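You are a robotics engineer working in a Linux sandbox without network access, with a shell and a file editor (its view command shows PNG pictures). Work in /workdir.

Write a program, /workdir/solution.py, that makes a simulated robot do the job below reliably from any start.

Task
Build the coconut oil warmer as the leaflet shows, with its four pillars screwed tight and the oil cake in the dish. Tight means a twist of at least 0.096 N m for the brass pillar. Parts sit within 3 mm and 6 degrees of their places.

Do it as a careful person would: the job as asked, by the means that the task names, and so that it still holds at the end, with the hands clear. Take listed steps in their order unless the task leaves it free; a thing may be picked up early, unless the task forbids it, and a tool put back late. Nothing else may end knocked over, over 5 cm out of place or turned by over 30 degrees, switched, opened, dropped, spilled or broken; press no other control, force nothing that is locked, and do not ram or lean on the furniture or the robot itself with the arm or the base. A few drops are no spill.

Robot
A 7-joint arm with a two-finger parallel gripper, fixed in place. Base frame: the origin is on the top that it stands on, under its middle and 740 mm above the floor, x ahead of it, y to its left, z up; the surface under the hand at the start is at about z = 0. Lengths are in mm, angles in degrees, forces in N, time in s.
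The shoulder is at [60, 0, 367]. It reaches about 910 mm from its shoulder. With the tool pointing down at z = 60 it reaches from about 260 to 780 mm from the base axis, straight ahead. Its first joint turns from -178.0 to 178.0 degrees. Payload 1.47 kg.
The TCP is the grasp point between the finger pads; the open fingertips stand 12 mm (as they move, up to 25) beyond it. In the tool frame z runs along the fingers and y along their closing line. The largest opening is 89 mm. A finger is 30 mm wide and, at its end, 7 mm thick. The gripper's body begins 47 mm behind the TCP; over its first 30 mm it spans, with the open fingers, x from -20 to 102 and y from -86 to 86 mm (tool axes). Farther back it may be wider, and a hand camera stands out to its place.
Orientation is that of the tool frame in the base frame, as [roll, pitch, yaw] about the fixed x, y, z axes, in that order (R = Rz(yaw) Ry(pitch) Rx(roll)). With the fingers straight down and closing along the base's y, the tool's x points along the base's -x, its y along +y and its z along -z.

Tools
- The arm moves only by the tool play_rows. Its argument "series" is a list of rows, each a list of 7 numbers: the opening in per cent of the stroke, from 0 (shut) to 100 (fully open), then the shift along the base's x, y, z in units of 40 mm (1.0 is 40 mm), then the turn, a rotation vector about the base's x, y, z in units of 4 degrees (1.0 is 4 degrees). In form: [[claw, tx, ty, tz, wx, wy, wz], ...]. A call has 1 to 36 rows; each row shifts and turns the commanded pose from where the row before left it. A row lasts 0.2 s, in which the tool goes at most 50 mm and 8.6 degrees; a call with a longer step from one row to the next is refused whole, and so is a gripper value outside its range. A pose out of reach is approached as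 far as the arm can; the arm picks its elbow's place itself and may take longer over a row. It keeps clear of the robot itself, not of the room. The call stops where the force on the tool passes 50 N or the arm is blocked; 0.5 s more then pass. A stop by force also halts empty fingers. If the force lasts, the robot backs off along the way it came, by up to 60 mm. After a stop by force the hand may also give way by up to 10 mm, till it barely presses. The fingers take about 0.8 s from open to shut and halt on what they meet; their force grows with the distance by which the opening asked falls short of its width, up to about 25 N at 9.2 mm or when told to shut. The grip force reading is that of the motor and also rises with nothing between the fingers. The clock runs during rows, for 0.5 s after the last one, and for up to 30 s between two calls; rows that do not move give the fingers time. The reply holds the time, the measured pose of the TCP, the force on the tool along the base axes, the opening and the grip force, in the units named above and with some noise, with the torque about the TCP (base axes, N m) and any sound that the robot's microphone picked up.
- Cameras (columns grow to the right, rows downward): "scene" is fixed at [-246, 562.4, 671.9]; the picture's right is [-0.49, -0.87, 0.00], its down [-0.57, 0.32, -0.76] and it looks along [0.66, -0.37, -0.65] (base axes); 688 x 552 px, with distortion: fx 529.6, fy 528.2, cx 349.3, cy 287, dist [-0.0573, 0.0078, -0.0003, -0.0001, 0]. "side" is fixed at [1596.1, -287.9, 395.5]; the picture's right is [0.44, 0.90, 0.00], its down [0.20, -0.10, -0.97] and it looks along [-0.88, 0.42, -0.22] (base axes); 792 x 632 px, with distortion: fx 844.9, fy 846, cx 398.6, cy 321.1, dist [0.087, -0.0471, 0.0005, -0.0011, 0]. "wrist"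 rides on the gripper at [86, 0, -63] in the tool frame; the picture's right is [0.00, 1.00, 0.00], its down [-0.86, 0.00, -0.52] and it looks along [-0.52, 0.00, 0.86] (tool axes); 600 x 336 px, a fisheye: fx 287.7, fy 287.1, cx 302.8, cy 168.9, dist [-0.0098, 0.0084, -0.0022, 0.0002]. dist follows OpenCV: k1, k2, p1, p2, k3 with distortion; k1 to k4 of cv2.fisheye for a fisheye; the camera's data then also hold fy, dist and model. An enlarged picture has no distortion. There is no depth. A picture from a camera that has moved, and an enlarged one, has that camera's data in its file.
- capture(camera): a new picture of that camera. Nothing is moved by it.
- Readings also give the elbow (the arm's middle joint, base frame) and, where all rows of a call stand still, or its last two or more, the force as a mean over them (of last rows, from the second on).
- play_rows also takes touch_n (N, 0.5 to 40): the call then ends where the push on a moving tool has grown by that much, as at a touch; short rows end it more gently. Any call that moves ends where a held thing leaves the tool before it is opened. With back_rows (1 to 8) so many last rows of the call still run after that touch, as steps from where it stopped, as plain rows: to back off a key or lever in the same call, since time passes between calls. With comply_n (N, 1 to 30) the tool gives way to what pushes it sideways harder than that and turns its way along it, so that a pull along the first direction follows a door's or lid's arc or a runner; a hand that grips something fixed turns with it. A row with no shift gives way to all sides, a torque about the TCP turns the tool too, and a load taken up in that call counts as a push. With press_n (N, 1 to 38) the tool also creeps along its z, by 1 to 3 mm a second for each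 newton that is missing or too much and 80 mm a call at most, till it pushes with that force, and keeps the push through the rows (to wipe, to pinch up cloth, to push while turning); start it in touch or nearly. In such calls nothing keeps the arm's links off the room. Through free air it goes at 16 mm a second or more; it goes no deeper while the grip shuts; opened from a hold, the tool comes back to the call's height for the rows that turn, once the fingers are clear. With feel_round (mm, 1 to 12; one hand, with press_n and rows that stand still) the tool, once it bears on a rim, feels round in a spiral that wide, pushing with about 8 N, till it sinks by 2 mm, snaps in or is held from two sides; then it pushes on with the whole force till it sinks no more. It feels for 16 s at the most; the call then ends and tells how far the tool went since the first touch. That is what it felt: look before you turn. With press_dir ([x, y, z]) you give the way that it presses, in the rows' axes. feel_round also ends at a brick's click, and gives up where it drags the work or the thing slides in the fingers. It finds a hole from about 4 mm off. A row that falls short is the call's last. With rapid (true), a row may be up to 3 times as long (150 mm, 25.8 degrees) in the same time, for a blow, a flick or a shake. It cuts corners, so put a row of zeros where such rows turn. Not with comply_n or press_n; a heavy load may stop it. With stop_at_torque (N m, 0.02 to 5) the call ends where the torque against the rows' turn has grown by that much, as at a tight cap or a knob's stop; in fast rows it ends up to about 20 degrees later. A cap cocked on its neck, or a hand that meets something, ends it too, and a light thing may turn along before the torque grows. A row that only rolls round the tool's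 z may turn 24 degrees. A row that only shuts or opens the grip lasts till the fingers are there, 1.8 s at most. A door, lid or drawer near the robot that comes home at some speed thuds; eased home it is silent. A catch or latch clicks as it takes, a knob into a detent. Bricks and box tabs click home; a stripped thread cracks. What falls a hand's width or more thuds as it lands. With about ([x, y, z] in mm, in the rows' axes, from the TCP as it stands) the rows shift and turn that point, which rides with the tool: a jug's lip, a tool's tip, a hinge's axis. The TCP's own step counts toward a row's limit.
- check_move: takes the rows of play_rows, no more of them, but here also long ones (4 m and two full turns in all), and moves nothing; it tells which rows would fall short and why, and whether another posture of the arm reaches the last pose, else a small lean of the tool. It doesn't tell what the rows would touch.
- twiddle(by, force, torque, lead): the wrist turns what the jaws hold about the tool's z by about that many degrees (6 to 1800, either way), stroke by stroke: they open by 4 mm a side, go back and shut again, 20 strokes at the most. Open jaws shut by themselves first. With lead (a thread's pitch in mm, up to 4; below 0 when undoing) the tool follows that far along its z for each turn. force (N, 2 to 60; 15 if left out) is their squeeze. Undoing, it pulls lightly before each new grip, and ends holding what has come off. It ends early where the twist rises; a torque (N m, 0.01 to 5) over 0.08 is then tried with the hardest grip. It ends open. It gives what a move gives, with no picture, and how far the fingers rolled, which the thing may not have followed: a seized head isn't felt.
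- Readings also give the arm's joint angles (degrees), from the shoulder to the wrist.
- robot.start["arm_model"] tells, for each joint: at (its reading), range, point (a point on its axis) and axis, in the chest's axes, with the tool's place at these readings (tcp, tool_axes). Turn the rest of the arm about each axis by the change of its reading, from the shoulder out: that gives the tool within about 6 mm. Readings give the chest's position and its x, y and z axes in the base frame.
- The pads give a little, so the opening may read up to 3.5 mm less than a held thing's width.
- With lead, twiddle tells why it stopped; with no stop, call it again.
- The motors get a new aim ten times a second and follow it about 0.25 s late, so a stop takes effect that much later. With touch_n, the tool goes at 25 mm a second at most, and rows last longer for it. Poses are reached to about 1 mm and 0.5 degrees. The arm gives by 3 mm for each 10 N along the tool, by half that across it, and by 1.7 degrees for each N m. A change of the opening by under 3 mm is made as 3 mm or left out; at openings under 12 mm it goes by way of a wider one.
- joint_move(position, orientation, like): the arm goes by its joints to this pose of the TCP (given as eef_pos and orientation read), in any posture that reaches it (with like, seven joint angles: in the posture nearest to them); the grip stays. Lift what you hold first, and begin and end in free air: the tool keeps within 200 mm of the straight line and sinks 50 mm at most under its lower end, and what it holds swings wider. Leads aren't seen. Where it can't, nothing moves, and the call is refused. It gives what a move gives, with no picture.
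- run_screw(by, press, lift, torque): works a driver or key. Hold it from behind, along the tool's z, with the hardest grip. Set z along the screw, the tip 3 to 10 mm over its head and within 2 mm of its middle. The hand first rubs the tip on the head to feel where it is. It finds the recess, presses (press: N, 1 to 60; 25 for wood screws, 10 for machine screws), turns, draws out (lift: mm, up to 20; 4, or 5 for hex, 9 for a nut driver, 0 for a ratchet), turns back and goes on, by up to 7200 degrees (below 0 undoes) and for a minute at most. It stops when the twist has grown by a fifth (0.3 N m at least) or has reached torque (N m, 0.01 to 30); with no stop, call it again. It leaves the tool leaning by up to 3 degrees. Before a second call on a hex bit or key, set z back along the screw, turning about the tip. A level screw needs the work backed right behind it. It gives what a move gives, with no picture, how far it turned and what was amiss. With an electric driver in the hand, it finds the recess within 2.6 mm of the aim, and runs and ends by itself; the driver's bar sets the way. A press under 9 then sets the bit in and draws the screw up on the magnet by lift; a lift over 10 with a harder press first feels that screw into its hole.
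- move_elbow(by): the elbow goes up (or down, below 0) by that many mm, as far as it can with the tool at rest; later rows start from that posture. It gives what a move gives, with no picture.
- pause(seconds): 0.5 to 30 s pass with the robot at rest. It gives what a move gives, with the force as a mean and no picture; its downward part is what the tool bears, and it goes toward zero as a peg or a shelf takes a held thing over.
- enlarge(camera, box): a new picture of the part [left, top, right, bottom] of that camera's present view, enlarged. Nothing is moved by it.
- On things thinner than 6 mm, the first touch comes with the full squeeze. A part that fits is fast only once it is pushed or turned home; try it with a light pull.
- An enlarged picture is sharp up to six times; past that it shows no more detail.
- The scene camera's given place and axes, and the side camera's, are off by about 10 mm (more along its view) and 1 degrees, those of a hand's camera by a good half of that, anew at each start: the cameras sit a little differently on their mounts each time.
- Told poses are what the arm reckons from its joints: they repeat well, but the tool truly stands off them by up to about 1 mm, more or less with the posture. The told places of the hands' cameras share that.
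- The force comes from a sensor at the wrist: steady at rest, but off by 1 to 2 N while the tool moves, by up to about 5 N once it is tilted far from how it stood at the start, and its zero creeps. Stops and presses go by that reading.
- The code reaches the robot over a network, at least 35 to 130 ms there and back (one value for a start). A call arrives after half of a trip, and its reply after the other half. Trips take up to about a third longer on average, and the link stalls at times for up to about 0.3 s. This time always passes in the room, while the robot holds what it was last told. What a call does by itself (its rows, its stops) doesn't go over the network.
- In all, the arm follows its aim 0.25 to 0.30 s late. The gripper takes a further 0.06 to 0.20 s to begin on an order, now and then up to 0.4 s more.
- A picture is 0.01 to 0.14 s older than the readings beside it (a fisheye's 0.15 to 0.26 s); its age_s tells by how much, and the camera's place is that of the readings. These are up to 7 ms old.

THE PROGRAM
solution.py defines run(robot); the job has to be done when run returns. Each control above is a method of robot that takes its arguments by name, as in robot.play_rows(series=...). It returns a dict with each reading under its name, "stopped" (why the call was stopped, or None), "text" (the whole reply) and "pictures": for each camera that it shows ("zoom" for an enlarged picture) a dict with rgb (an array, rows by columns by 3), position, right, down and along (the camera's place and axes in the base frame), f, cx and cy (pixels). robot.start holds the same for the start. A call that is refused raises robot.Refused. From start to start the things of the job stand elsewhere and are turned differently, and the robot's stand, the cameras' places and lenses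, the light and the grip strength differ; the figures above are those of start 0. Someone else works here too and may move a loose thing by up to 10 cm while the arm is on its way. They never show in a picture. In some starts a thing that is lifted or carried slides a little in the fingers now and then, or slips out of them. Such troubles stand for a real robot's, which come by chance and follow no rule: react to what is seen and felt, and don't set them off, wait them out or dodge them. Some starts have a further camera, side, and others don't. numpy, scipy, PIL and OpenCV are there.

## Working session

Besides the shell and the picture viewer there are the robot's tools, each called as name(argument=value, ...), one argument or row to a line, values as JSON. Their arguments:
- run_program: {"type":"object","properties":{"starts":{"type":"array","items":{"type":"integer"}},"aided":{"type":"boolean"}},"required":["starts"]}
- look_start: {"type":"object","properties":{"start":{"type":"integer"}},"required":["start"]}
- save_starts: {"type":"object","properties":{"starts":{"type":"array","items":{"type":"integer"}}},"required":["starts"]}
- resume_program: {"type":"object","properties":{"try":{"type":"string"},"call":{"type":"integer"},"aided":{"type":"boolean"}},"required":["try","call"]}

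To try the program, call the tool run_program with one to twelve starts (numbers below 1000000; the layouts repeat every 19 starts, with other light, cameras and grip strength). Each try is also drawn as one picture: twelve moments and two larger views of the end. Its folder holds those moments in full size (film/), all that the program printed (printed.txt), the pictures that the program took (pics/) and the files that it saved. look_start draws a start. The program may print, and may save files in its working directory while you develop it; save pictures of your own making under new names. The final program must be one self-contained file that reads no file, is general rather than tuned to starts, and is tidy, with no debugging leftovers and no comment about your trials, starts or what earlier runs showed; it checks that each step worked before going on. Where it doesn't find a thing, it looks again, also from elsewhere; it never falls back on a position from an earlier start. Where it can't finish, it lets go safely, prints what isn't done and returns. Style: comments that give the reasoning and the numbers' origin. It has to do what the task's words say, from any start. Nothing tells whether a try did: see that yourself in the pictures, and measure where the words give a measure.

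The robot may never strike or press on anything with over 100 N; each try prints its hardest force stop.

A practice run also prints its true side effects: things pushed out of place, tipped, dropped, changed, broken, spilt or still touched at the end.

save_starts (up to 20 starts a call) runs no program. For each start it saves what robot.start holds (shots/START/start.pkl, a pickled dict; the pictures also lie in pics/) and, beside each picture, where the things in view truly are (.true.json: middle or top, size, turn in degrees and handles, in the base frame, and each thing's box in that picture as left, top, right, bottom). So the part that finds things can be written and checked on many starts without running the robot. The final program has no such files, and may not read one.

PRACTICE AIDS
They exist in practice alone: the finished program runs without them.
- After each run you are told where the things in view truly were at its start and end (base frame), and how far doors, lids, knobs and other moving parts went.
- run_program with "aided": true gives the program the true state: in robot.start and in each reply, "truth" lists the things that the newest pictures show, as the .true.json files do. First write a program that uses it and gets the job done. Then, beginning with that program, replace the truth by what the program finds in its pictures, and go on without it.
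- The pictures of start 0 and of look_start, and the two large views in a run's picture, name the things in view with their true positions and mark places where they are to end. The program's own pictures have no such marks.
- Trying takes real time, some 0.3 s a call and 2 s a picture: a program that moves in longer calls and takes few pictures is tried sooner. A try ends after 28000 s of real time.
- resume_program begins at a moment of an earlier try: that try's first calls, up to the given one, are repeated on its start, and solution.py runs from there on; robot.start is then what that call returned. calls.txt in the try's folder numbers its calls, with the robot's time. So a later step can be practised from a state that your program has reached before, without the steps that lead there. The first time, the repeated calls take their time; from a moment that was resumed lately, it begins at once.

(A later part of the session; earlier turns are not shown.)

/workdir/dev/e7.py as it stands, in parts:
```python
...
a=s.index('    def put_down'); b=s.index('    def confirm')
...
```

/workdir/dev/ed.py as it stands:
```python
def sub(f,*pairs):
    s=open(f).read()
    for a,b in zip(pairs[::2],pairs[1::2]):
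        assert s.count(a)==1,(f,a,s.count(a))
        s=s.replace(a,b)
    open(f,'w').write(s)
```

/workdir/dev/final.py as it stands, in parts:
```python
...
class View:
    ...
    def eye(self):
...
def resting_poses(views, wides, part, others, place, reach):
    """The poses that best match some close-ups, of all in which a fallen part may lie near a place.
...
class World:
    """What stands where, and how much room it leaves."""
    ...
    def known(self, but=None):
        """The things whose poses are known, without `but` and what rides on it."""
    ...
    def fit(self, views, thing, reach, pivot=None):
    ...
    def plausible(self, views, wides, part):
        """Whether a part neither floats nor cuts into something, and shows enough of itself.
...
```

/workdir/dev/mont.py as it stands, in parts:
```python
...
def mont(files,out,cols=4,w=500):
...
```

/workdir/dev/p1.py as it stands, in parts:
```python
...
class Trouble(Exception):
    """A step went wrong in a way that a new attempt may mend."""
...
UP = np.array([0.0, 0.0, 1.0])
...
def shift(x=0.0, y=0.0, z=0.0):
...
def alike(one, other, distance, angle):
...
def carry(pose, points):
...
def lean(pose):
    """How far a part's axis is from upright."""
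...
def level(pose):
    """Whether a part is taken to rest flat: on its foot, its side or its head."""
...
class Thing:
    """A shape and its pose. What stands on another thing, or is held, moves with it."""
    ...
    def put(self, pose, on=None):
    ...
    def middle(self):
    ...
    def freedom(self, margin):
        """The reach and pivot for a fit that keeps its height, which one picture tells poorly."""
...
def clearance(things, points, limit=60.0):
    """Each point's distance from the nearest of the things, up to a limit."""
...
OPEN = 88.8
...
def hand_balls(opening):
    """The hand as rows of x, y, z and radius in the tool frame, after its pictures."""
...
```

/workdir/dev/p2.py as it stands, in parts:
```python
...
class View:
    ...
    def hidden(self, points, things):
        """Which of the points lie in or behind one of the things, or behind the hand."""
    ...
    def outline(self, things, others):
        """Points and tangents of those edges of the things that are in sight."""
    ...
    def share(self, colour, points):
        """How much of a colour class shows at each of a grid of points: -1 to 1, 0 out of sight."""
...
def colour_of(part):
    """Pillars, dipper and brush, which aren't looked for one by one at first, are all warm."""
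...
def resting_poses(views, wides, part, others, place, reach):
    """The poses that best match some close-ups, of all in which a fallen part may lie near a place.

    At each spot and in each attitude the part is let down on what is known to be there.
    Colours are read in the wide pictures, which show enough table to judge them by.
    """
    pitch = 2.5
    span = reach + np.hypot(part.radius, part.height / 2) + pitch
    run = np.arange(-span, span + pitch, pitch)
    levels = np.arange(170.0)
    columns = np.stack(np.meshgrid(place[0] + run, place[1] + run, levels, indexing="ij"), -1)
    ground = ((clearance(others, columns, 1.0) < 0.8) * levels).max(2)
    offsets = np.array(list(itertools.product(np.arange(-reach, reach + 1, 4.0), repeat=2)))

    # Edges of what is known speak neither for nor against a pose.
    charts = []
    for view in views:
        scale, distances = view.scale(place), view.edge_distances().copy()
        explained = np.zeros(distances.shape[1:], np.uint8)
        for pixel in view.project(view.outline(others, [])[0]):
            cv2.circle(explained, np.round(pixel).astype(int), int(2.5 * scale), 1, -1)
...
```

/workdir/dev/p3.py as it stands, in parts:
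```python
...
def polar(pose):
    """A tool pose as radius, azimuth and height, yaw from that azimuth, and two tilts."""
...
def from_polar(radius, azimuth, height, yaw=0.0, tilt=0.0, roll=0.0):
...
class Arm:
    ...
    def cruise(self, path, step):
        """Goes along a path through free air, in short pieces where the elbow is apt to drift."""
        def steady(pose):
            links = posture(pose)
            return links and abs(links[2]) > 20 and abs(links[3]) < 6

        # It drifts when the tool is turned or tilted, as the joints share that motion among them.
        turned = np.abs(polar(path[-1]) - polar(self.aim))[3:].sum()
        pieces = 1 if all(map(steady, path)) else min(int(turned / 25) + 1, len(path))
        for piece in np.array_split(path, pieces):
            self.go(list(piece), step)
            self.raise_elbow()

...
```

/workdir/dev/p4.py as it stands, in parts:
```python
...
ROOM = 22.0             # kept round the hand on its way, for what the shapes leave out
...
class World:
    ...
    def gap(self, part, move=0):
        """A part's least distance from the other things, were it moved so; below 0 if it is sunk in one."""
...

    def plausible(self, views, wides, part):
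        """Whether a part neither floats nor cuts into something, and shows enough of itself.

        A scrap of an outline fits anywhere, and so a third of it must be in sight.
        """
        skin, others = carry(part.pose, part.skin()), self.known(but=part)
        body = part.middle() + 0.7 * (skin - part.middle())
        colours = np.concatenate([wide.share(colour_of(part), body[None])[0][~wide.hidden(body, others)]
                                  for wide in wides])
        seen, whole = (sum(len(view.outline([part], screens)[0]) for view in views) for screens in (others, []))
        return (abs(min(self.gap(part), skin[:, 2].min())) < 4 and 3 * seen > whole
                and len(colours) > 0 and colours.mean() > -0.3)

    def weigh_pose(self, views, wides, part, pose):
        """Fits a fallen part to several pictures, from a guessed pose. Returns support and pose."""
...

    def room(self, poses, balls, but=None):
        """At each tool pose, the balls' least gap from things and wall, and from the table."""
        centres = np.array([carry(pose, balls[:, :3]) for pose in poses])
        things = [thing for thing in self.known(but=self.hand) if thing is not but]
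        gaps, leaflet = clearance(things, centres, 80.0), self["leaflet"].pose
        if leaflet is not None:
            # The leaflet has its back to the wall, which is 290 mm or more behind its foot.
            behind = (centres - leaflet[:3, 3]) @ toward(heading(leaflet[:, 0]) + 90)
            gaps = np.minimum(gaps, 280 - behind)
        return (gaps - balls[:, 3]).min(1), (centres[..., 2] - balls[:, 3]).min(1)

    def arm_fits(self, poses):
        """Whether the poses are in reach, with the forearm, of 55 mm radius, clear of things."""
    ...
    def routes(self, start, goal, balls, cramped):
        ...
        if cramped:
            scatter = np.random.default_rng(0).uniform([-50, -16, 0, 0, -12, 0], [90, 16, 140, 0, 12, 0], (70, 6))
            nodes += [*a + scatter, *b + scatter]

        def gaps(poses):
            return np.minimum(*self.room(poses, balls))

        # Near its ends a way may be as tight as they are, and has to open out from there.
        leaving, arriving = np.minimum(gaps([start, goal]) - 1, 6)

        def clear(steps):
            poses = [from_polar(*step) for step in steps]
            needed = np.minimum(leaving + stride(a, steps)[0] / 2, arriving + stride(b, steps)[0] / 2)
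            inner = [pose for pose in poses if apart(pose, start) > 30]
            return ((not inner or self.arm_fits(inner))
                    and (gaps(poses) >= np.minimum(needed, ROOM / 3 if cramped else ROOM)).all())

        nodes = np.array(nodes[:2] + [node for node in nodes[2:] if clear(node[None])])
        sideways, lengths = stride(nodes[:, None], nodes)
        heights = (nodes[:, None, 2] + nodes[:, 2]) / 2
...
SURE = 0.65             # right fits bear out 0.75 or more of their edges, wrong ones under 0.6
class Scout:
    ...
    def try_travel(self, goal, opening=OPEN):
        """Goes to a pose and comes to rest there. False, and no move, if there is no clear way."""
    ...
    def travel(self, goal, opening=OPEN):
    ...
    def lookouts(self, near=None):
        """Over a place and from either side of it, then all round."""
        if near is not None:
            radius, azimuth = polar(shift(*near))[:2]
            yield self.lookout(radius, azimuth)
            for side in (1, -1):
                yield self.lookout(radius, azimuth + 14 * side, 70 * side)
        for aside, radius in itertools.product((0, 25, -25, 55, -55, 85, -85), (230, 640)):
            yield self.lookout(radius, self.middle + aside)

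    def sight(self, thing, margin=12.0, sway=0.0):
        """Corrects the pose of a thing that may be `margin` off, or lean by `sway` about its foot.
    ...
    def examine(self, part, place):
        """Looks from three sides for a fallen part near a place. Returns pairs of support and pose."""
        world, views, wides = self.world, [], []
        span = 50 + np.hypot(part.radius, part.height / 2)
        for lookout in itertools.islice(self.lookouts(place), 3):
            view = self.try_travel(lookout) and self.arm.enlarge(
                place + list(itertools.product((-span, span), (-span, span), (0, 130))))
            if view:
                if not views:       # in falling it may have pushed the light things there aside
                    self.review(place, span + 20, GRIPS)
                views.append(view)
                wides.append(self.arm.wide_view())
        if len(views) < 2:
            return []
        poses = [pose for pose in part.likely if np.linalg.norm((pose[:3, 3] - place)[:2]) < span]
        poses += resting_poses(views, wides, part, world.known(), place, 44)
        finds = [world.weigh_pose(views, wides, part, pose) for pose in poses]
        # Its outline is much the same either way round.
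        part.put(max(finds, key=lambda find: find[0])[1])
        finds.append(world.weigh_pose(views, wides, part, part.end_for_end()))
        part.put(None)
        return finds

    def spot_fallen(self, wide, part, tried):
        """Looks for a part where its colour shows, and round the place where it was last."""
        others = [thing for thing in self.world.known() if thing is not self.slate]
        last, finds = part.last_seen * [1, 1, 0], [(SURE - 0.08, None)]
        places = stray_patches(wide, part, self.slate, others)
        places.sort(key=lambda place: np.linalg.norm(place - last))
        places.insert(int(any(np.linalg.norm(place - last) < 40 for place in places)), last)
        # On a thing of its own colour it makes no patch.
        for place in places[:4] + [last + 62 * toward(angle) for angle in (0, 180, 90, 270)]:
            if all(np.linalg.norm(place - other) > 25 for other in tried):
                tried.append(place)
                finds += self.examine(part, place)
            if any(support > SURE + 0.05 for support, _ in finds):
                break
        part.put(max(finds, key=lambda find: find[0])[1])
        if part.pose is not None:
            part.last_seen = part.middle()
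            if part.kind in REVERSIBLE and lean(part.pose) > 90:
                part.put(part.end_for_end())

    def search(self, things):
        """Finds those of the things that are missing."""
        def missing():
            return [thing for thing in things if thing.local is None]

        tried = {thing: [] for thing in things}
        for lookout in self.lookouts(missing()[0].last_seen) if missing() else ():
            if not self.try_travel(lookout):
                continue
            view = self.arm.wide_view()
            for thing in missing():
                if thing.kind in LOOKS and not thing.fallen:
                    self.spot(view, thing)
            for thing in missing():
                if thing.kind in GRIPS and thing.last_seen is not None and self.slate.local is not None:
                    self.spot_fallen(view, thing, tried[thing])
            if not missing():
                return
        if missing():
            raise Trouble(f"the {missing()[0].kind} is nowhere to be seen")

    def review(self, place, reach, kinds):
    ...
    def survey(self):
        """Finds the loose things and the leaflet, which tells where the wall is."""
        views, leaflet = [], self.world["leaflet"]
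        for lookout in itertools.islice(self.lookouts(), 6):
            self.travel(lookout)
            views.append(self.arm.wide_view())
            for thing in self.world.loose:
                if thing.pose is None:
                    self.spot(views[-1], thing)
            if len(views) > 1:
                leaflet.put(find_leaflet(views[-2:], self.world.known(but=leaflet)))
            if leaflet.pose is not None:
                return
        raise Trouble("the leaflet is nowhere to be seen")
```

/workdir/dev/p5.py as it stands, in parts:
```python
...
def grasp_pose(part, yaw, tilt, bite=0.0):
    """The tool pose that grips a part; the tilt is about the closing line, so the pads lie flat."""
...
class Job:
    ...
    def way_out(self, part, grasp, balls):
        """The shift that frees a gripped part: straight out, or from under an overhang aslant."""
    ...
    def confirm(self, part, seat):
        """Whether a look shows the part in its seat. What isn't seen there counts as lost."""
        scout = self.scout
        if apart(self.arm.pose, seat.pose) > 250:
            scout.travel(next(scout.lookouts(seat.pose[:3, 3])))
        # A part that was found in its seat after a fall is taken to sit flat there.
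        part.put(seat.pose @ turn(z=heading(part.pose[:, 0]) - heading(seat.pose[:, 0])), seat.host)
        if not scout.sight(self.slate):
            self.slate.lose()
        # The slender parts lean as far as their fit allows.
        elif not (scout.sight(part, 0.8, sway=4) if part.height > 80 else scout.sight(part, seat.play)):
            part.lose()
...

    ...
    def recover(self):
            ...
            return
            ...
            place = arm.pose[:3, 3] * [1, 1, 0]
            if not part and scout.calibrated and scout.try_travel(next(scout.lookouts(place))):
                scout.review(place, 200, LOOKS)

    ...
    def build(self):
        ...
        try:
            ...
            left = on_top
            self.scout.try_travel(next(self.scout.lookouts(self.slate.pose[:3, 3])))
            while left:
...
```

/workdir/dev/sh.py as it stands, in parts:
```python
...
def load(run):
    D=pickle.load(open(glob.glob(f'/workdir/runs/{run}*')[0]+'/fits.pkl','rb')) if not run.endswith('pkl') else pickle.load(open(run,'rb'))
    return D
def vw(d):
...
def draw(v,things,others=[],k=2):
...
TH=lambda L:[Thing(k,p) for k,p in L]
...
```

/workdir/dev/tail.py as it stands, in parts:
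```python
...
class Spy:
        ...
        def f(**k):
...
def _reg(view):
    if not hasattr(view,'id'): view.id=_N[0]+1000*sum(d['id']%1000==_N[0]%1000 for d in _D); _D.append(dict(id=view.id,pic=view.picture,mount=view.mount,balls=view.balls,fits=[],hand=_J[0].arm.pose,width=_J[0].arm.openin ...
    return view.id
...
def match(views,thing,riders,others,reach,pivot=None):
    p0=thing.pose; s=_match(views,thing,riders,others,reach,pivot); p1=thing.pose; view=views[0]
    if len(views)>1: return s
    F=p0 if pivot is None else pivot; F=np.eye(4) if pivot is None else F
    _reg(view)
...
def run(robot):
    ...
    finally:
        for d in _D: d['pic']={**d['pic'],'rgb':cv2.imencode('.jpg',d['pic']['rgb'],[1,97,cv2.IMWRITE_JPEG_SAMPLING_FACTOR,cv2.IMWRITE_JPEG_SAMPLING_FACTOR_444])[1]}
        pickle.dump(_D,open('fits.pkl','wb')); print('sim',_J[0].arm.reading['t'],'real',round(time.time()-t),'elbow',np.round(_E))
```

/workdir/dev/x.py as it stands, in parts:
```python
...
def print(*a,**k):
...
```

View /workdir/v/a.png

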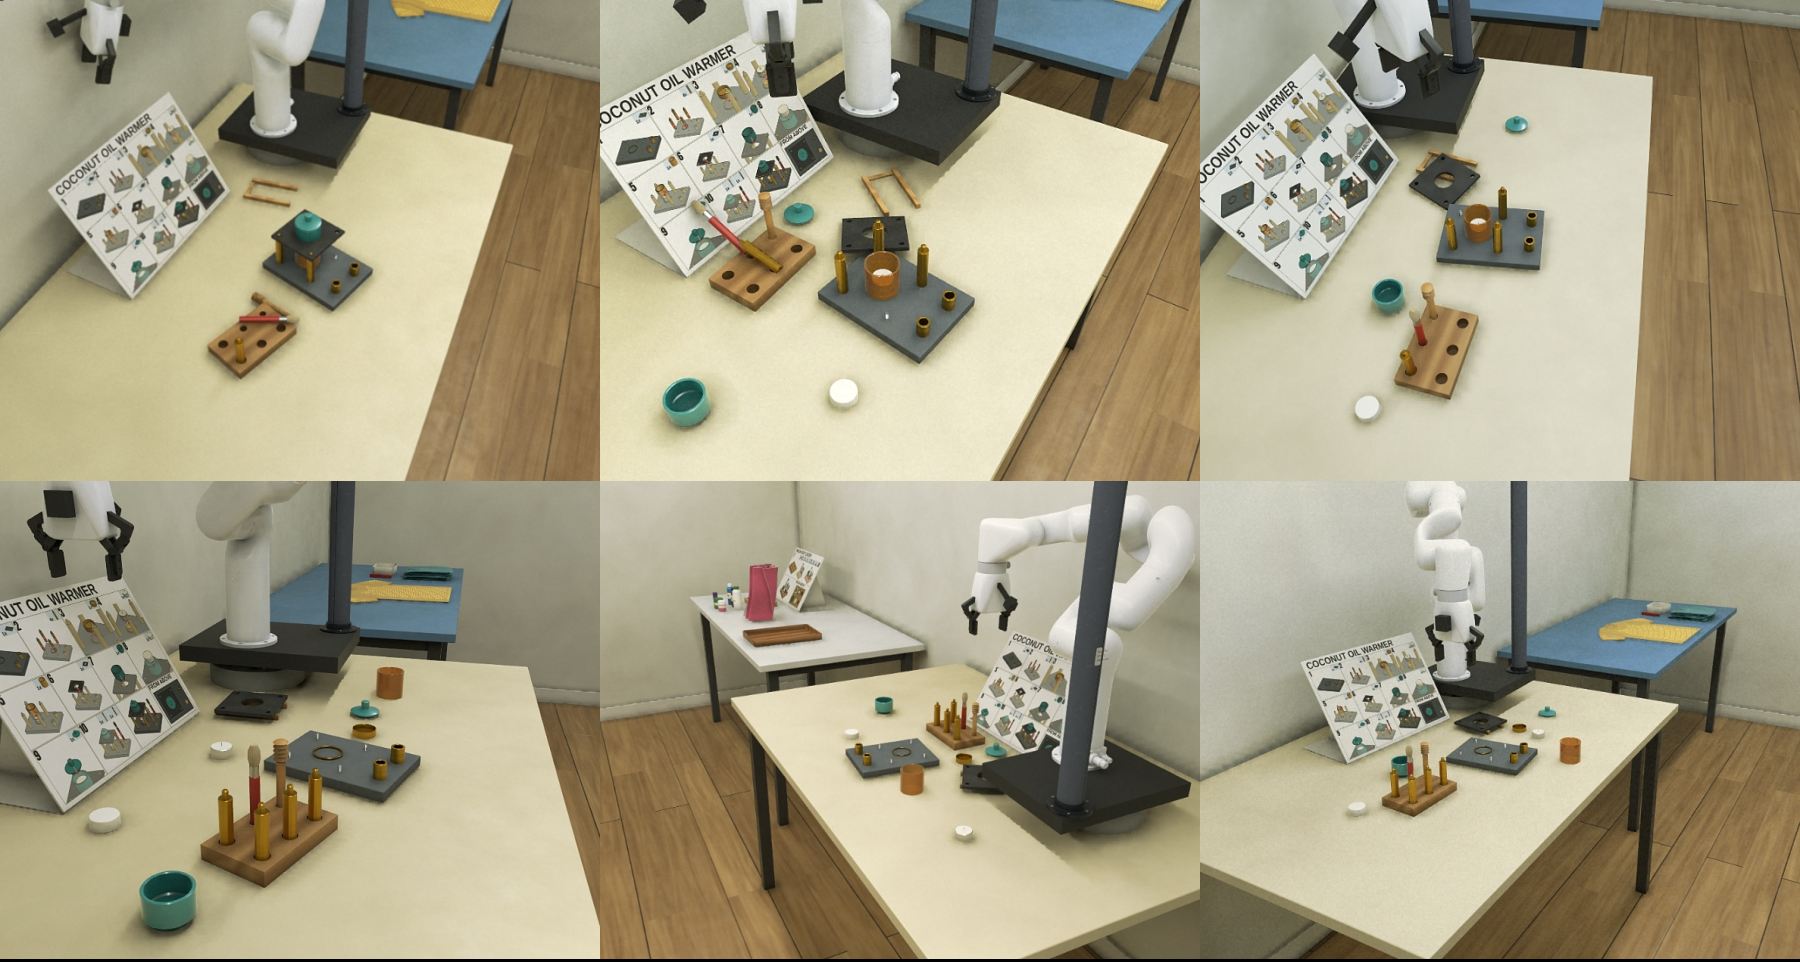

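```bash
cd /workdir/dev; cat > bx.py <<'EOF'
from sh import *
import time,functools,resource
@functools.lru_cache(1)
def data(s): r=f'/workdir/runs/{s}'; return {d['id']:d for d in pickle.load(open(r+'/fits.pkl','rb'))},pickle.load(open(r+'/exam.pkl','rb'))
def case(s,i):
    D,X=data(s if '_' in str(s) else f'028_start{s}'); x=X[i]; W=World(Thing('hand',np.eye(4))); part=Thing(x['kind']); part.likely=x['likely']; W.things=TH(x['others'])+[part]
    return W,part,[vw(D[k]) for k in x['views']],[vw(D[k]) for k in x['wides']],x['place']
def fmt(part,finds,n=4): return ' '.join(f"{a:.2f}:{carry(P,np.array([0,0,part.height/2])).round()}L{lean(P):.0f}".replace('. ',' ').replace('.]',']').replace('  ',' ').replace('  ',' ') for a,P in sorted(finds,key=lambda f:-f[0])[:n])
def show(W,part,views,pose): part.put(pose); return [draw(v,[part],W.known(but=part)) for v in views]
EOF
cat > t26.py <<'EOF'
from bx import *
ims=[]
for s,i in [(2,0),(2,48),(2,65),(13,7),(13,79),(19,6),(19,64),(19,114),(9,76)]:
    W,part,views,wides,place=case(s,i); t=time.time()
    poses=[p for p in part.likely if np.linalg.norm((p[:3,3]-place)[:2])<95]; nl=len(poses)
    poses+=resting_poses(views,wides,part,W.known(),place,44); t1=time.time()-t; o=[]
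    for k,p in enumerate(poses):
        part.put(p); a=W.fit(views,part,*part.freedom(10)); P=part.pose; per=[]
        for v in views: part.put(P); per.append(W.fit([v],part,[1,1,0,0,0,0],shift(*part.middle())))
        part.put(P); o.append((np.mean(per),P,f"{'*'*(k<nl)}{a:.2f}->{np.array(per)}{'' if W.plausible(views,wides,part) else 'X'}{part.middle().round()}L{lean(P):.0f}"))
    o.sort(key=lambda f:-f[0]); print(s,i,part.kind,f'{t1:.0f}s {time.time()-t:.0f}s',resource.getrusage(0).ru_maxrss//1000,*[x[2] for x in o[:3]],flush=True)
    ims+=show(W,part,views,o[0][1])[:2]
mont(ims,'/workdir/v/a.png',6,330)
EOF
python3 t26.py
```

```text
2 0 pillar 4s 6s 394 *0.74->[0.76 0.71 0.83]X[738. 244.  49.]L0 0.37->[0.49 0.38 0.44][738. 244.  66.]L0 0.36->[0.34 0.35 0.42][738. 244.  66.]L180
2 48 pillar 4s 5s 466 0.48->[0.39 0.6  0.64][632. 236.  31.]L90 0.42->[0.47 0.48 0.37][632. 235.  31.]L90 0.34->[0.33 0.51 0.41]X[633. 245.  31.]L90
2 65 lid 4s 6s 466 *0.55->[0.75 0.66 0.67][177. 283.  14.]L0 0.54->[0.75 0.66 0.67][177. 282.  14.]L0 0.41->[0.62 0.54 0.42][179. 282.  16.]L155
13 7 pillar 4s 6s 513 *0.77->[0.85 0.75 0.7 ]X[709. 288.  49.]L0 0.41->[0.57 0.44 0.44][709. 288.  66.]L0 0.40->[0.48 0.42 0.4 ][709. 288.  66.]L180
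13 79 tealight 4s 6s 513 0.63->[0.87 0.62 0.65]X[382. 327.  35.]L180 0.54->[0.84 0.62 0.54]X[382. 329.  42.]L155 0.52->[0.86 0.21 0.79]X[384. 327.  42.]L155
19 6 pillar 4s 6s 547 *0.72->[0.72 0.83 0.83]X[126. 323.  49.]L1 0.37->[0.53 0.46 0.45][126. 323.  66.]L0 0.38->[0.42 0.5  0.43][126. 323.  66.]L180
19 64 chimney 6s 9s 547 0.55->[0.73 0.83 0.7 ][881. 110.  29.]L90 0.54->[0.72 0.83 0.69][881. 110.  29.]L90 0.36->[0.42 0.51 0.44][877. 114.  29.]L90
19 114 cake 3s 4s 547 0.68->[1.   0.95 0.84][197. 404.   9.]L180 0.62->[1.   0.94 0.83][198. 403.   9.]L0 0.38->[0.52 0.41 0.54][197. 405.  16.]L155
9 76 plate 9s 12s 671 *0.16->[0.24 0.11 0.18][426. 272. 102.]L0 0.13->[0.08 0.21 0.15][378. 234.  31.]L20 0.12->[0.09 0.17 0.18][373. 244.  45.]L32
```

View /workdir/v/a.png

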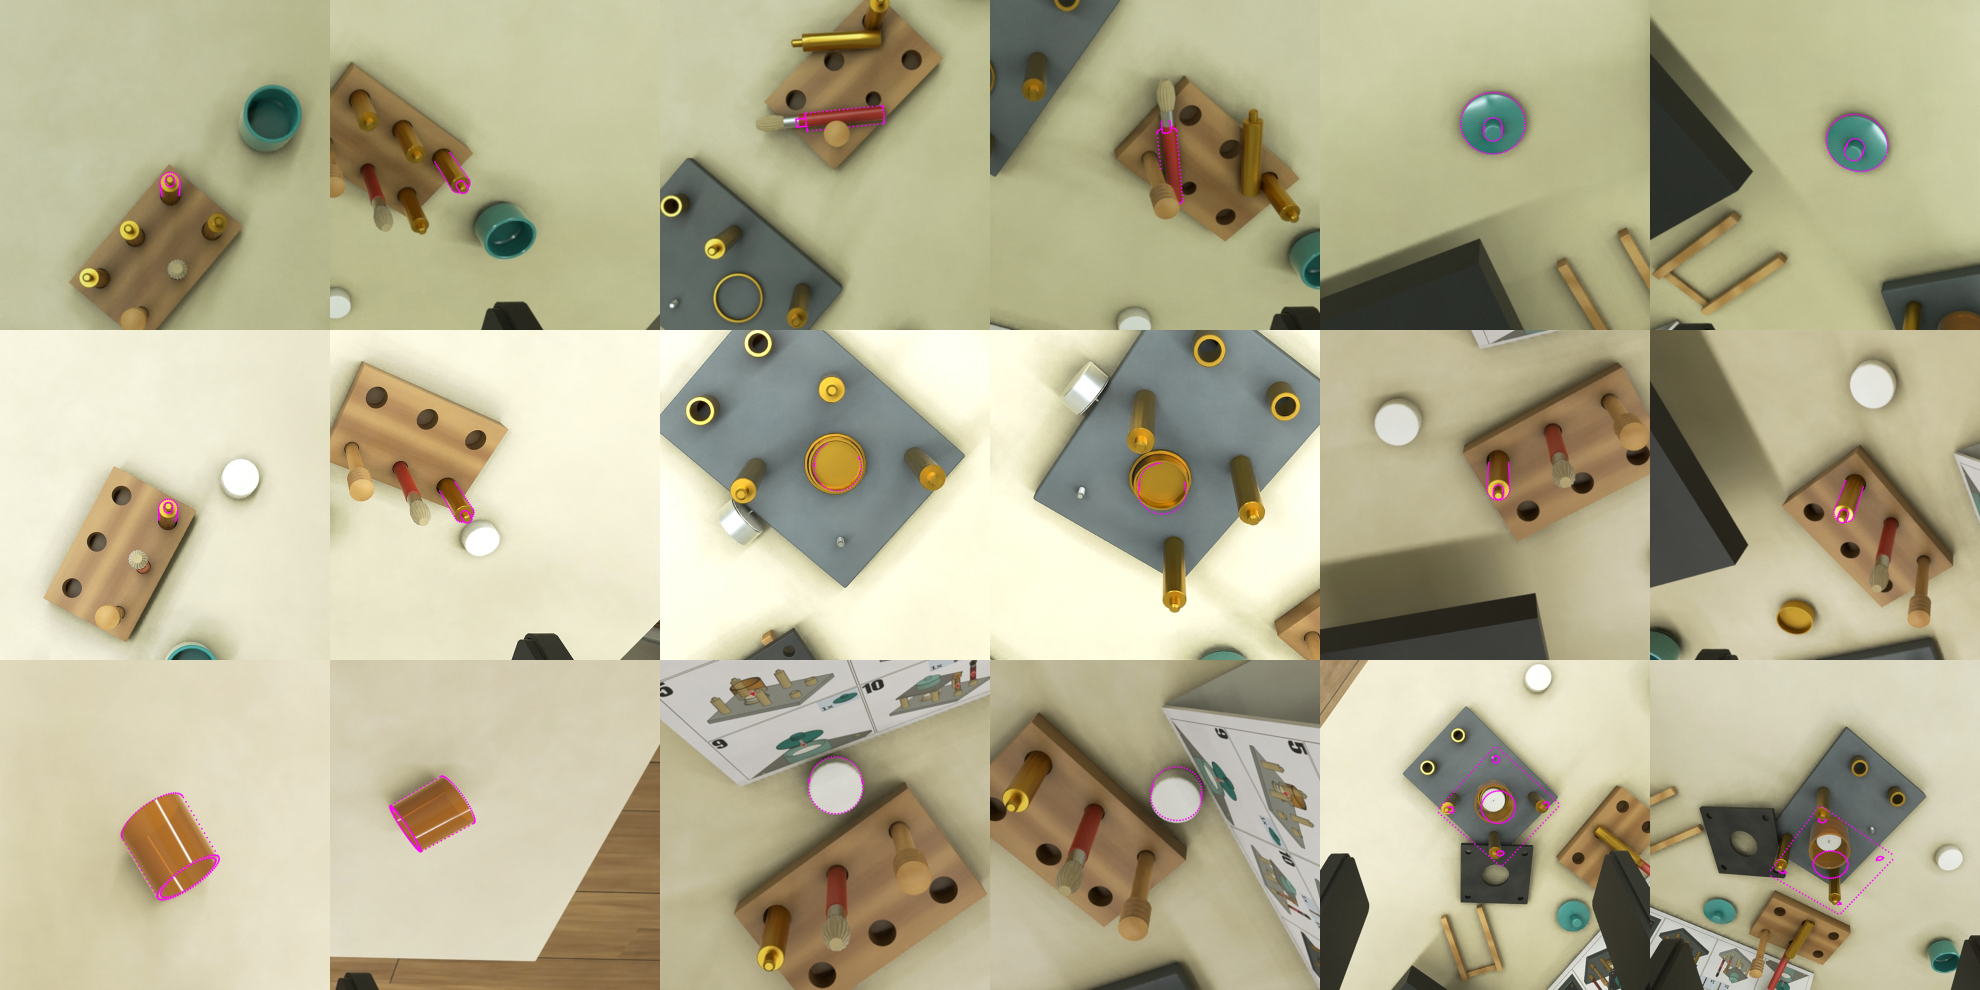

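```bash
cd /workdir/dev; cat > e10.py <<'EOF'
from ed import sub
s=open('p4.py').read()
a=s.index('    def plausible'); b=s.index('    def room(')
s=s[:a]+'''    def credit(self, views, wides, part):
        """How well some pictures bear out a fallen part's pose; 0 if it can't be lying so."""
        pose, others = part.pose, self.known(but=part)
        skin = carry(pose, part.skin())
        rests = abs(min(self.gap(part), skin[:, 2].min())) < 4
        body = part.middle() + 0.7 * (skin - part.middle())
        colours = np.concatenate([wide.share(colour_of(part), body[None])[0][~wide.hidden(body, others)]
                                  for wide in wides])
        seen, whole = ([len(view.outline([part], screens)[0]) for view in views] for screens in (others, []))
        # A scrap of an outline fits anywhere, so a third of it must be in sight.
        if (not (rests or any(alike(pose, known, 10, 20) for known in part.likely))
                or 3 * sum(seen) <= sum(whole) or colours.sum() <= -0.3 * len(colours)):
            return 0
        # Pictures from different postures disagree by a mm or so.
        supports = []
        for view in views:
            supports.append(self.fit([view], part, [1, 1, 0, 0, 0, 0], shift(*part.middle())))
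            part.put(pose)
        # A freer fit matches more easily, and upside down is the least likely.
        return np.average(supports, weights=seen) - 0.05 * (not level(pose)) - 0.04 * (lean(pose) > 135)

    def fit_fallen(self, views, wides, part, guess):
        """Fits a part first at a guessed height and lean, then freely. Returns credit and pose."""
        part.put(guess)
        self.fit(views, part, *part.freedom(10))
        first = self.credit(views, wides, part), part.pose
        self.fit(views, part, [5, 5, 5, 9, 9, 3 * (not part.round)], part.pose @ shift(z=part.height / 2))
        return max(first, (self.credit(views, wides, part), part.pose), key=lambda find: find[0])

'''+s[b:]
s=s.replace('world.weigh_pose(','world.fit_fallen(').replace('Returns pairs of support and pose','Returns pairs of credit and pose')
open('p4.py','w').write(s)
sub('p4.py','[(SURE - 0.08, None)]','[(SURE - 0.05, None)]','if any(support > SURE + 0.05 for support, _ in finds):','if any(credit > SURE + 0.03 for credit, _ in finds):',
'''        leaving, arriving = np.minimum(gaps([start, goal]) - 1, 6)
''','''        leaving, arriving = np.minimum(gaps([start, goal]) - 1, 6)
        if arriving < -3:
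            return
''',
'''        """Over a place and from either side of it, then all round."""
        if near is not None:
            radius, azimuth = polar(shift(*near))[:2]
            yield self.lookout(radius, azimuth)
            for side in (1, -1):
                yield self.lookout(radius, azimuth + 14 * side, 70 * side)
        for aside, radius in itertools.product((0, 25, -25, 55, -55, 85, -85), (230, 640)):
            yield self.lookout(radius, self.middle + aside)
''','''        """Those with room for the hand: over a place and to either side of it, or else all round."""
        if near is None:
            poses = [self.lookout(radius, self.middle + aside)
                     for aside in (0, 25, -25, 55, -55, 85, -85) for radius in (230, 640)]
        else:
            radius, azimuth = polar(shift(*near))[:2]
            poses = [self.lookout(radius, azimuth + 14 * side, 70 * side) for side in (0, 1, -1)]
        return list(itertools.compress(poses, self.world.room(poses, hand_balls(OPEN))[0] > 2 * ROOM))

    def stand_back(self, place):
        """Goes where the camera overlooks a place. False if there is no way."""
        return any(self.try_travel(lookout) for lookout in self.lookouts(place))
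''',
'for lookout in itertools.islice(self.lookouts(place), 3):','for lookout in self.lookouts(place):',
'''        tried = {thing: [] for thing in things}
        for lookout in self.lookouts(missing()[0].last_seen) if missing() else ():
''','''        if not missing():
            return
        tried, last = {thing: [] for thing in things}, missing()[0].last_seen
        for lookout in ([] if last is None else self.lookouts(last)) + self.lookouts():
''',
'''        if missing():
            raise Trouble(f"the {missing()[0].kind} is nowhere''','''        raise Trouble(f"the {missing()[0].kind} is nowhere''',
'for lookout in itertools.islice(self.lookouts(), 6):','for lookout in self.lookouts()[:6]:')
sub('p5.py','            scout.travel(next(scout.lookouts(seat.pose[:3, 3])))','            scout.stand_back(seat.pose[:3, 3])',
'scout.try_travel(next(scout.lookouts(place))):','scout.stand_back(place):',
'self.scout.try_travel(next(self.scout.lookouts(self.slate.pose[:3, 3])))','self.scout.stand_back(self.slate.pose[:3, 3])')
sub('p3.py','''        # It drifts when the tool is turned or tilted, as the joints share that motion among them.
        turned = np.abs(polar(path[-1]) - polar(self.aim))[3:].sum()
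        pieces = 1 if all(map(steady, path)) else min(int(turned / 25) + 1, len(path))
        for piece in np.array_split(path, pieces):
''','''        # It drifts when the tool is swung, turned or tilted, as the joints share that among them.
        change = np.abs(polar(path[-1]) - polar(self.aim))
        pieces = max(change[1] / 40, 0 if all(map(steady, path)) else change[3:].sum() / 25)
        for piece in np.array_split(path, min(int(pieces) + 1, len(path))):
''')
sub('p2.py','''    levels = np.arange(170.0)
    columns = np.stack(np.meshgrid(place[0] + run, place[1] + run, levels, indexing="ij"), -1)
    ground = ((clearance(others, columns, 1.0) < 0.8) * levels).max(2)
''','''    plan = np.dstack(np.meshgrid(place[0] + run, place[1] + run, 0, indexing="ij"))
    ground = np.max([z * (clearance(others, plan + z * UP, 1.0) < 0.8) for z in range(170)], 0)
''')
sub('tail.py',"_D.append(dict(id=view.id,pic=view.picture,","_D.append(dict(id=view.id,pic={**view.picture,'rgb':cv2.imencode('.jpg',view.picture['rgb'],[1,95,cv2.IMWRITE_JPEG_SAMPLING_FACTOR,cv2.IMWRITE_JPEG_SAMPLING_FACTOR_444])[1]},",
"""        for d in _D: d['pic']={**d['pic'],'rgb':cv2.imencode('.jpg',d['pic']['rgb'],[1,97,cv2.IMWRITE_JPEG_SAMPLING_FACTOR,cv2.IMWRITE_JPEG_SAMPLING_FACTOR_444])[1]}
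""","","    if len(views)>1: return s\n","    if len(views)>1 or list(reach[:3])==[1,1,0]: return s\n",
"'elbow',np.round(_E))","'elbow',np.round(_E),'MB',__import__('resource').getrusage(0).ru_maxrss//1000)")
EOF
python3 e10.py; sh mk.sh; cat > t27.py <<'EOF'
from bx import *
class A: aim=from_polar(450,40,400); opening=88.; reaches=lambda s,p:True
for s,i in [(13,84),(9,89)]:
    W,part,views,wides,place=case(s,i)
    f=[W.fit_fallen(views,wides,part,p) for p in resting_poses(views,wides,part,W.known(),place,44)]; print(fmt(part,f)); part.put(max(f,key=lambda x:x[0])[1])
    J=Job.__new__(Job); J.world=W; J.arm=A(); J.balks=[]; print('gap',W.gap(part),polar(part.pose)[:2])
    for yaw in range(0,360,90):
      for tilt in (-15,0,15):
        o=''
        for bite in (0,-5):
            g=grasp_pose(part,yaw,tilt,bite); poses=[g@shift(z=-b) for b in (80,45,25,10,0)]; B=hand_balls(41.6+8)
            C=np.array([carry(p,B[:,:3]) for p in poses]); n=min(W.known(but=part),key=lambda t:(clearance([t],C)-B[:,3]).min())
            o+=f" | {polar(g)[2:].round()} fit {W.arm_fits(poses[::4])} room {np.array([r.min() for r in W.room(poses,B,but=part)]).round(1)} {n.kind} own {(clearance([part],C[-1])-B[:,3]).min():.1f} out {J.way_out(part,g,B) is not None}"
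        print(yaw,tilt,o.replace('  ',' '))
EOF
python3 t27.py
```

```text
0.87:[240 210 13]L8 0.66:[241 212 21]L8 0.60:[241 212 21]L3 0.31:[240 211 16]L15
gap -0.14805528419967118 [276.66  49.56]
0 -15  | [ 24. 24. -17.  8.] fit True room [-4.8 -5. ] rest own 3.3 out True | [ 29. 24. -17.  8.] fit True room [-3.9 -0.3] rest own 3.0 out True
0 0  | [25. 22. -2. 8.] fit False room [-5.3 -2.1] rest own 3.7 out True | [30. 22. -2. 8.] fit False room [-1.2 2.8] rest own 3.7 out True
0 15  | [25. 20. 13. 8.] fit False room [-2.6 -4.2] rest own 3.6 out False | [29. 21. 13. 8.] fit False room [2. 0.7] rest own 2.6 out False
90 -15  | [ 28. 102. -7.  2.] fit False room [-6.1 3. ] rest own 3.1 out False | [ 33. 102. -7.  2.] fit False room [-1.3 8. ] rest own 2.1 out True
90 0  | [ 28. 102.  8.  2.] fit False room [-5.1 3. ] rest own 3.2 out True | [ 33. 103.  8.  2.] fit False room [-1.3 7.9] rest own 3.2 out True
90 15  | [ 28. 103. 23.  3.] fit True room [-5.5 0.4] rest own 2.9 out False | [ 32. 103. 23.  3.] fit True room [-3. 5.] rest own 3.5 out True
180 -15  | [ 35. -175. -13.  -8.] fit False room [-5.3 5.9] rest own 3.6 out False | [ 39. -175. -13.  -8.] fit False room [-0.8 10.7] rest own 2.6 out False
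180 0  | [ 35. -173.  2.  -8.] fit False room [-3.6 7.9] rest own 3.7 out False | [ 40. -173.  2.  -8.] fit False room [ 1.4 12.9] rest own 3.7 out False
180 15  | [ 34. -171.  17.  -8.] fit False room [-5.2 5.1] rest own 3.3 out False | [ 39. -171.  17.  -8.] fit False room [-1.7 9.8] rest own 3.0 out False
270 -15  | [ 31. -73. -23. -3.] fit True room [-4.1 3.5] rest own 2.9 out True | [ 35. -73. -23. -3.] fit True room [0.6 8.1] rest own 3.5 out True
270 0  | [ 31. -74. -8. -2.] fit False room [-2.6 6.1] rest own 3.2 out True | [ 36. -73. -8. -2.] fit False room [ 2.4 11. ] rest own 3.2 out True
270 15  | [ 31. -74.  7. -2.] fit False room [-5.4 6.1] rest own 3.1 out False | [ 36. -74.  7. -2.] fit False room [-0.5 11. ] rest own 2.1 out False
0.81:[320 189 16]L14 0.51:[320 189 19]L14 0.34:[324 187 27]L18 0.10:[362 196 23]L0
gap -3.6489130855858036 [321.88  36.  ]
0 -15  | [ 32. 174. -29. -0.] fit False room [11.8 5.8] slate own 2.4 out False | [ 37. 173. -29. -0.] fit False room [14.8 10.2] slate own 3.6 out False
0 0  | [ 33. 174. -14. -0.] fit False room [11.2 8.1] slate own 2.6 out False | [ 38. 174. -14. -0.] fit False room [12.4 12.9] slate own 2.6 out False
0 15  | [ 34. 174.  1. -0.] fit False room [11.3 10.5] slate own 2.6 out False | [ 39. 174.  1. -0.] fit False room [11.6 15.5] slate own 1.5 out False
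90 -15  | [ 24. -85. -15. 14.] fit False room [-6.9 -8.1] rest own 3.5 out False | [ 28. -85. -15. 14.] fit False room [-6.9 -3.4] rest own 2.8 out False
90 0  | [ 24. -89. -0. 14.] fit False room [-8.9 -5.2] rest own 3.9 out False | [ 29. -89. -0. 14.] fit False room [-6.7 -0.4] rest own 3.9 out False
90 15  | [ 24. -94. 14. 14.] fit False room [-11.  -8.1] rest own 3.6 out False | [ 28. -94. 14. 14.] fit False room [-6.9 -3.4] rest own 2.8 out False
180 -15  | [33. 7. -1. 0.] fit True room [12.8 10.4] slate own 2.6 out True | [38. 7. -1. 0.] fit True room [13.9 15.4] slate own 1.5 out True
180 0  | [33. 7. 14. 0.] fit True room [13.5 8. ] slate own 2.6 out True | [38. 7. 14. 0.] fit False room [14.5 12.8] slate own 2.6 out True
180 15  | [32. 7. 29. 0.] fit False room [14.  5.7] slate own 2.4 out False | [37. 7. 29. 0.] fit False room [16.7 10.1] slate own 3.6 out False
270 -15  | [ 41. 86. -14. -14.] fit False room [-12.7  9.8] pillar own 3.6 out False | [ 46. 86. -14. -14.] fit False room [-11.2 14.5] pillar own 2.8 out False
270 0  | [ 42. 90.  0. -14.] fit True room [-12.8 12.7] pillar own 3.9 out False | [ 47. 90.  0. -14.] fit True room [-12.4 17.5] pillar own 3.9 out False
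270 15  | [ 41. 95. 15. -14.] fit False room [-11.3  9.7] pillar own 3.5 out False | [ 46. 95. 15. -14.] fit False room [-10.  14.4] pillar own 2.8 out False
```

```bash
cd /workdir/runs; awk '/DROP plate/{p=1} p' 028_start9/log.txt | grep -E "FOUND|choose|TROUBLE|fit plate" | head -12 | cut -c1-200; echo;  awk '/DROP chimney/{p=1} /DROP plate/{p=0} p' 028_start19/log.txt | grep -E "FOUND|choose|TROUBLE|fit chim|examine.* 0.[5-9][0-9]:" | tail -22 | cut -c1-170| sed 's/  */ /g'; echo;  awk '/DROP brush/{p=1} p' 028_start19/log.txt | grep -E "FOUND|choose|TROUBLE|fit brush|drag" | cut -c1-170| sed 's/  */ /g' | head -40
```

```text
4640.9 #2530 try_travel TROUBLE a move was stopped: the held thing left the tool
5048.2 #2724 try_travel TROUBLE a move was stopped: stopped in row 5: the force on the tool passed its limit at 50 N (the 
5225.3 #2810 spot_fallen plate FOUND [319.82 188.6   17.03] lean 166 (257s)
5225.3 #2810 choose_grasp plate NONE (0s)
5225.3 #2810 pick TROUBLE the hand has no way to the plate
5270.0 #2830 spot_fallen plate FOUND [319.74 188.75  16.54] lean 14 (46s)
5270.0 #2830 choose_grasp plate NONE (1s)
5270.0 #2830 pick TROUBLE the hand has no way to the plate
5317.9 #2851 spot_fallen plate FOUND [319.55 188.93  16.44] lean 14 (40s)
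5317.9 #2851 choose_grasp plate NONE (2s)
5317.9 #2851 pick TROUBLE the hand has no way to the plate
5361.5 #2871 spot_fallen plate FOUND [319.69 188.64  16.23] lean 14 (39s)

6176.3 #3332 examine chimney X108 [508. 42.] 0.68:[447. 37. 29.]L90 0.67:[447. 37. 29.]L90 0.20:[454. 43. 29.]L90 (52s)
6209.7 #3348 examine chimney X109 [384. 42.] 0.64:[447. 37. 29.]L90 0.63:[447. 37. 29.]L90 0.26:[439. 41. 29.]L90 (50s)
6253.8 #3370 examine chimney X110 [446. 104.] 0.72:[447. 37. 29.]L90 0.71:[447. 37. 29.]L90 0.50:[446. 41. 29.]L90 (65s)
6253.8 #3370 spot_fallen chimney FOUND [446.64 37.41 29. ] lean 90 (208s)
6253.8 #3371 choose_grasp chimney [385. 6. 45. 3. 30. -0.] open 74 theta 60 out [ 0. 0. 45.] (10s)
6282.7 #3380 fit chimney 0.91 d [0.03 0.15 0. ] rot [-0. 0. 0.43] at [474.4 41.5 29. ] lean 90
6296.7 #9389 fit chimney HELD 0.95 d [-0.25 0.4 0.34] rot [-0.3 -0.21 0. ] at [474.2 41.4 73.1] lean 90
6296.7 #3389 choose_seating chimney NONE (0s)
6296.7 #3390 choose_seating chimney [402. 5. 45. -22. -50. 9.] fall 5 RELAY (1s)
6296.7 #3391 choose_grasp chimney [388. 6. 55. 0. -0. -0.] open 74 theta 0 out [ 0. 0. 45.] (1s)
6296.7 #3392 choose_seating chimney [402. 5. 45. -22. -50. 9.] fall 5 RELAY (1s)
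6311.4 #4401 fit chimney HELD 0.94 d [ 0.11 -0.15 -0.01] rot [ 0.06 0.1 -0. ] at [449.9 42.9 91.7] lean 12
6355.6 #3431 examine chimney X111 [433. 43.] 0.83:[446. 42. 29.]L1 0.83:[446. 42. 29.]L1 0.83:[446. 42. 29.]L1 (38s)
6355.6 #3431 spot_fallen chimney FOUND [445.61 41.82 29.3 ] lean 1 (39s)
6355.6 #3432 choose_grasp chimney [388. 6. 57. -0. -0. -1.] open 74 theta 0 out [ 0. 0. 45.] (9s)
6374.4 #3436 fit chimney 0.97 d [0.13 0.22 0. ] rot [0. 0. 0.] at [445.7 41.8 1.3] 
6389.5 #3446 fit chimney HELD 0.97 d [ 0.24 -0.11 1.05] rot [ 0.51 -0.18 0. ] at [444.7 42.1 44.7] 
6389.5 #3447 choose_seating chimney [441. 34. 77. -23. 1. -1.] fall 0 (1s)
6399.1 #3453 fit chimney HELD 0.97 d [ 0.09 -0.12 -0.02] rot [ 0.1 0.08 -0. ] at [424.7 248. 100. ] 
6416.3 #3465 fit chimney 0.99 d [-0.74 -0.02 0. ] rot [ 0. 0. -0.] at [424.7 248. 20. ] 
6416.3 #3466 choose_grasp plate [632. 25. 33. -21. -0. -0.] open 57.6 theta 0 out [ 0. 0. 45.] (1s)
6439.8 #3482 choose_seating plate [419. 30. 119. -33. 0. -0.] fall 0 (1s)

7473.1 #4126 try_travel TROUBLE a move was stopped: the held thing left the tool
7524.0 #4161 spot_fallen brush FOUND [212.55 159.03 7.8 ] lean 90 (67s)
7524.0 #4162 choose_grasp brush [213. 38. 31. 67. -0. 20.] open 24 theta 90 out [ 0. 0. 45.] (8s)
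7554.4 #4174 fit brush 0.80 d [ 0.02 -0.81 0. ] rot [-0. -0. 0.03] at [196.3 220.1 7.8] lean 90
7566.5 #4182 pick TROUBLE the fingers closed to 0.0 mm on the brush
7580.2 #4192 choose_grasp brush [ 209. 38. 29. -113. -0. -10.] open 32 theta 90 out [ 0. 0. 45.] (2s)
7596.4 #4201 fit brush 0.80 d [1.15 1.19 0. ] rot [0. 0. 0.11] at [197.4 221.3 7.8] lean 90
7609.8 #4210 fit brush HELD 0.71 d [-0.3 -0.24 0.97] rot [3. 0.2 0. ] at [196.3 222.8 52. ] lean 90
7609.8 #4210 fit brush HELD 0.72 d [-0.27 -0.23 0.97] rot [ 3. 0.22 -0. ] at [196.3 222.8 52. ] lean 90
7609.8 #4210 choose_seating brush NONE (0s)
7609.8 #4211 choose_seating brush [548. 13. 31. 159. -0. -3.] fall 0 RELAY (1s)
7609.8 #4212 choose_grasp brush [549. 14. 27. -21. 5. -0.] open 32 theta 85 out [ 0. 0. 45.] (2s)
7609.8 #4213 choose_seating brush [357. 8. 31. 158. -0. -3.] fall 0 RELAY (1s)
7609.8 #4214 choose_grasp brush [359. 8. 27. -22. 5. -0.] open 32 theta 85 out [ 0. 0. 45.] (1s)
7609.8 #4215 choose_seating brush [467. 9. 31. 158. -0. -3.] fall 0 RELAY (1s)
7609.8 #4216 choose_grasp brush [458. 9. 33. -29. 39. 13.] open 32 theta 50 out [ 0. 0. 45.] (2s)
7609.8 #4217 choose_seating brush [467. 9. 31. 158. -0. -3.] fall 0 RELAY (1s)
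7623.7 #4223 try_travel TROUBLE a move was stopped: stopped in row 4: the held thing left the tool; the commanded pose is 
7651.2 #4245 spot_fallen brush FOUND [228.28 120.01 7.8 ] lean 90 (30s)
7651.2 #4246 choose_grasp brush [232. 31. 30. -35. -25. -0.] open 32 theta 65 out [-35. 20. 20.] (8s)
7669.3 #4252 fit brush 0.91 d [-1.4 -0.82 0. ] rot [0. 0. 0.13] at [163.1 123.8 7.8] lean 90
7685.1 #4263 fit brush HELD 0.83 d [ 2.45 -0.19 0.25] rot [ 0.58 0.58 -0. ] at [128.8 144.8 27. ] lean 89
7685.1 #4263 choose_seating brush NONE (0s)
7685.1 #4264 choose_seating brush [549. 13. 36. 154. -25. -12.] fall 7 RELAY (1s)
7685.1 #4265 choose_grasp brush [549. 14. 27. -21. 5. -0.] open 32 theta 85 out [ 0. 0. 45.] (2s)
7685.1 #4266 choose_seating brush [468. 9. 32. 154. -25. -12.] fall 3 RELAY (1s)
7685.1 #4267 choose_grasp brush [458. 9. 33. -29. 39. 13.] open 32 theta 50 out [ 0. 0. 45.] (2s)
7685.1 #4268 choose_seating brush [468. 9. 32. 154. -25. -12.] fall 3 RELAY (1s)
7731.3 #4284 fit brush HELD 0.96 d [2.92 0.04 4.7 ] rot [0.13 3.25 0. ] at [615. 57.7 86.2] lean 87
7731.3 #4284 choose_seating brush NONE (0s)
7731.3 #4285 choose_seating brush [548. 13. 45. 153. -28. -12.] fall 15 RELAY (1s)
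7731.3 #4286 choose_grasp brush [549. 14. 27. -21. 5. -0.] open 32 theta 85 out [ 0. 0. 45.] (2s)
7731.3 #4287 choose_seating brush [467. 9. 33. 153. -28. -12.] fall 3 RELAY (1s)
7731.3 #4288 choose_grasp brush [458. 9. 33. -29. 39. 13.] open 32 theta 50 out [ 0. 0. 45.] (2s)
7731.3 #4289 choose_seating brush [467. 9. 33. 153. -28. -12.] fall 3 RELAY (1s)
7737.2 #4293 fit brush HELD 0.94 d [-0.08 -0.05 0.14] rot [0.01 0.02 0. ] at [615.7 55.2 91.1] lean 90
8046.2 #4466 spot_fallen brush FOUND [553.62 67.86 7.8 ] lean 90 (338s)
8046.2 #4467 choose_grasp brush [459. 9. 33. -29. 39. 13.] open 32 theta 50 out [ 0. 0. 45.] (8s)
8075.0 #4478 fit brush 0.75 d [-0.33 0.86 0. ] rot [0. 0. 0.13] at [615.9 55.5 7.8] lean 90
8087.6 #4486 fit brush HELD 0.80 d [-0.91 1.31 1.16] rot [-1.1 -0.44 0. ] at [615.8 55. 50.5] lean 89
```

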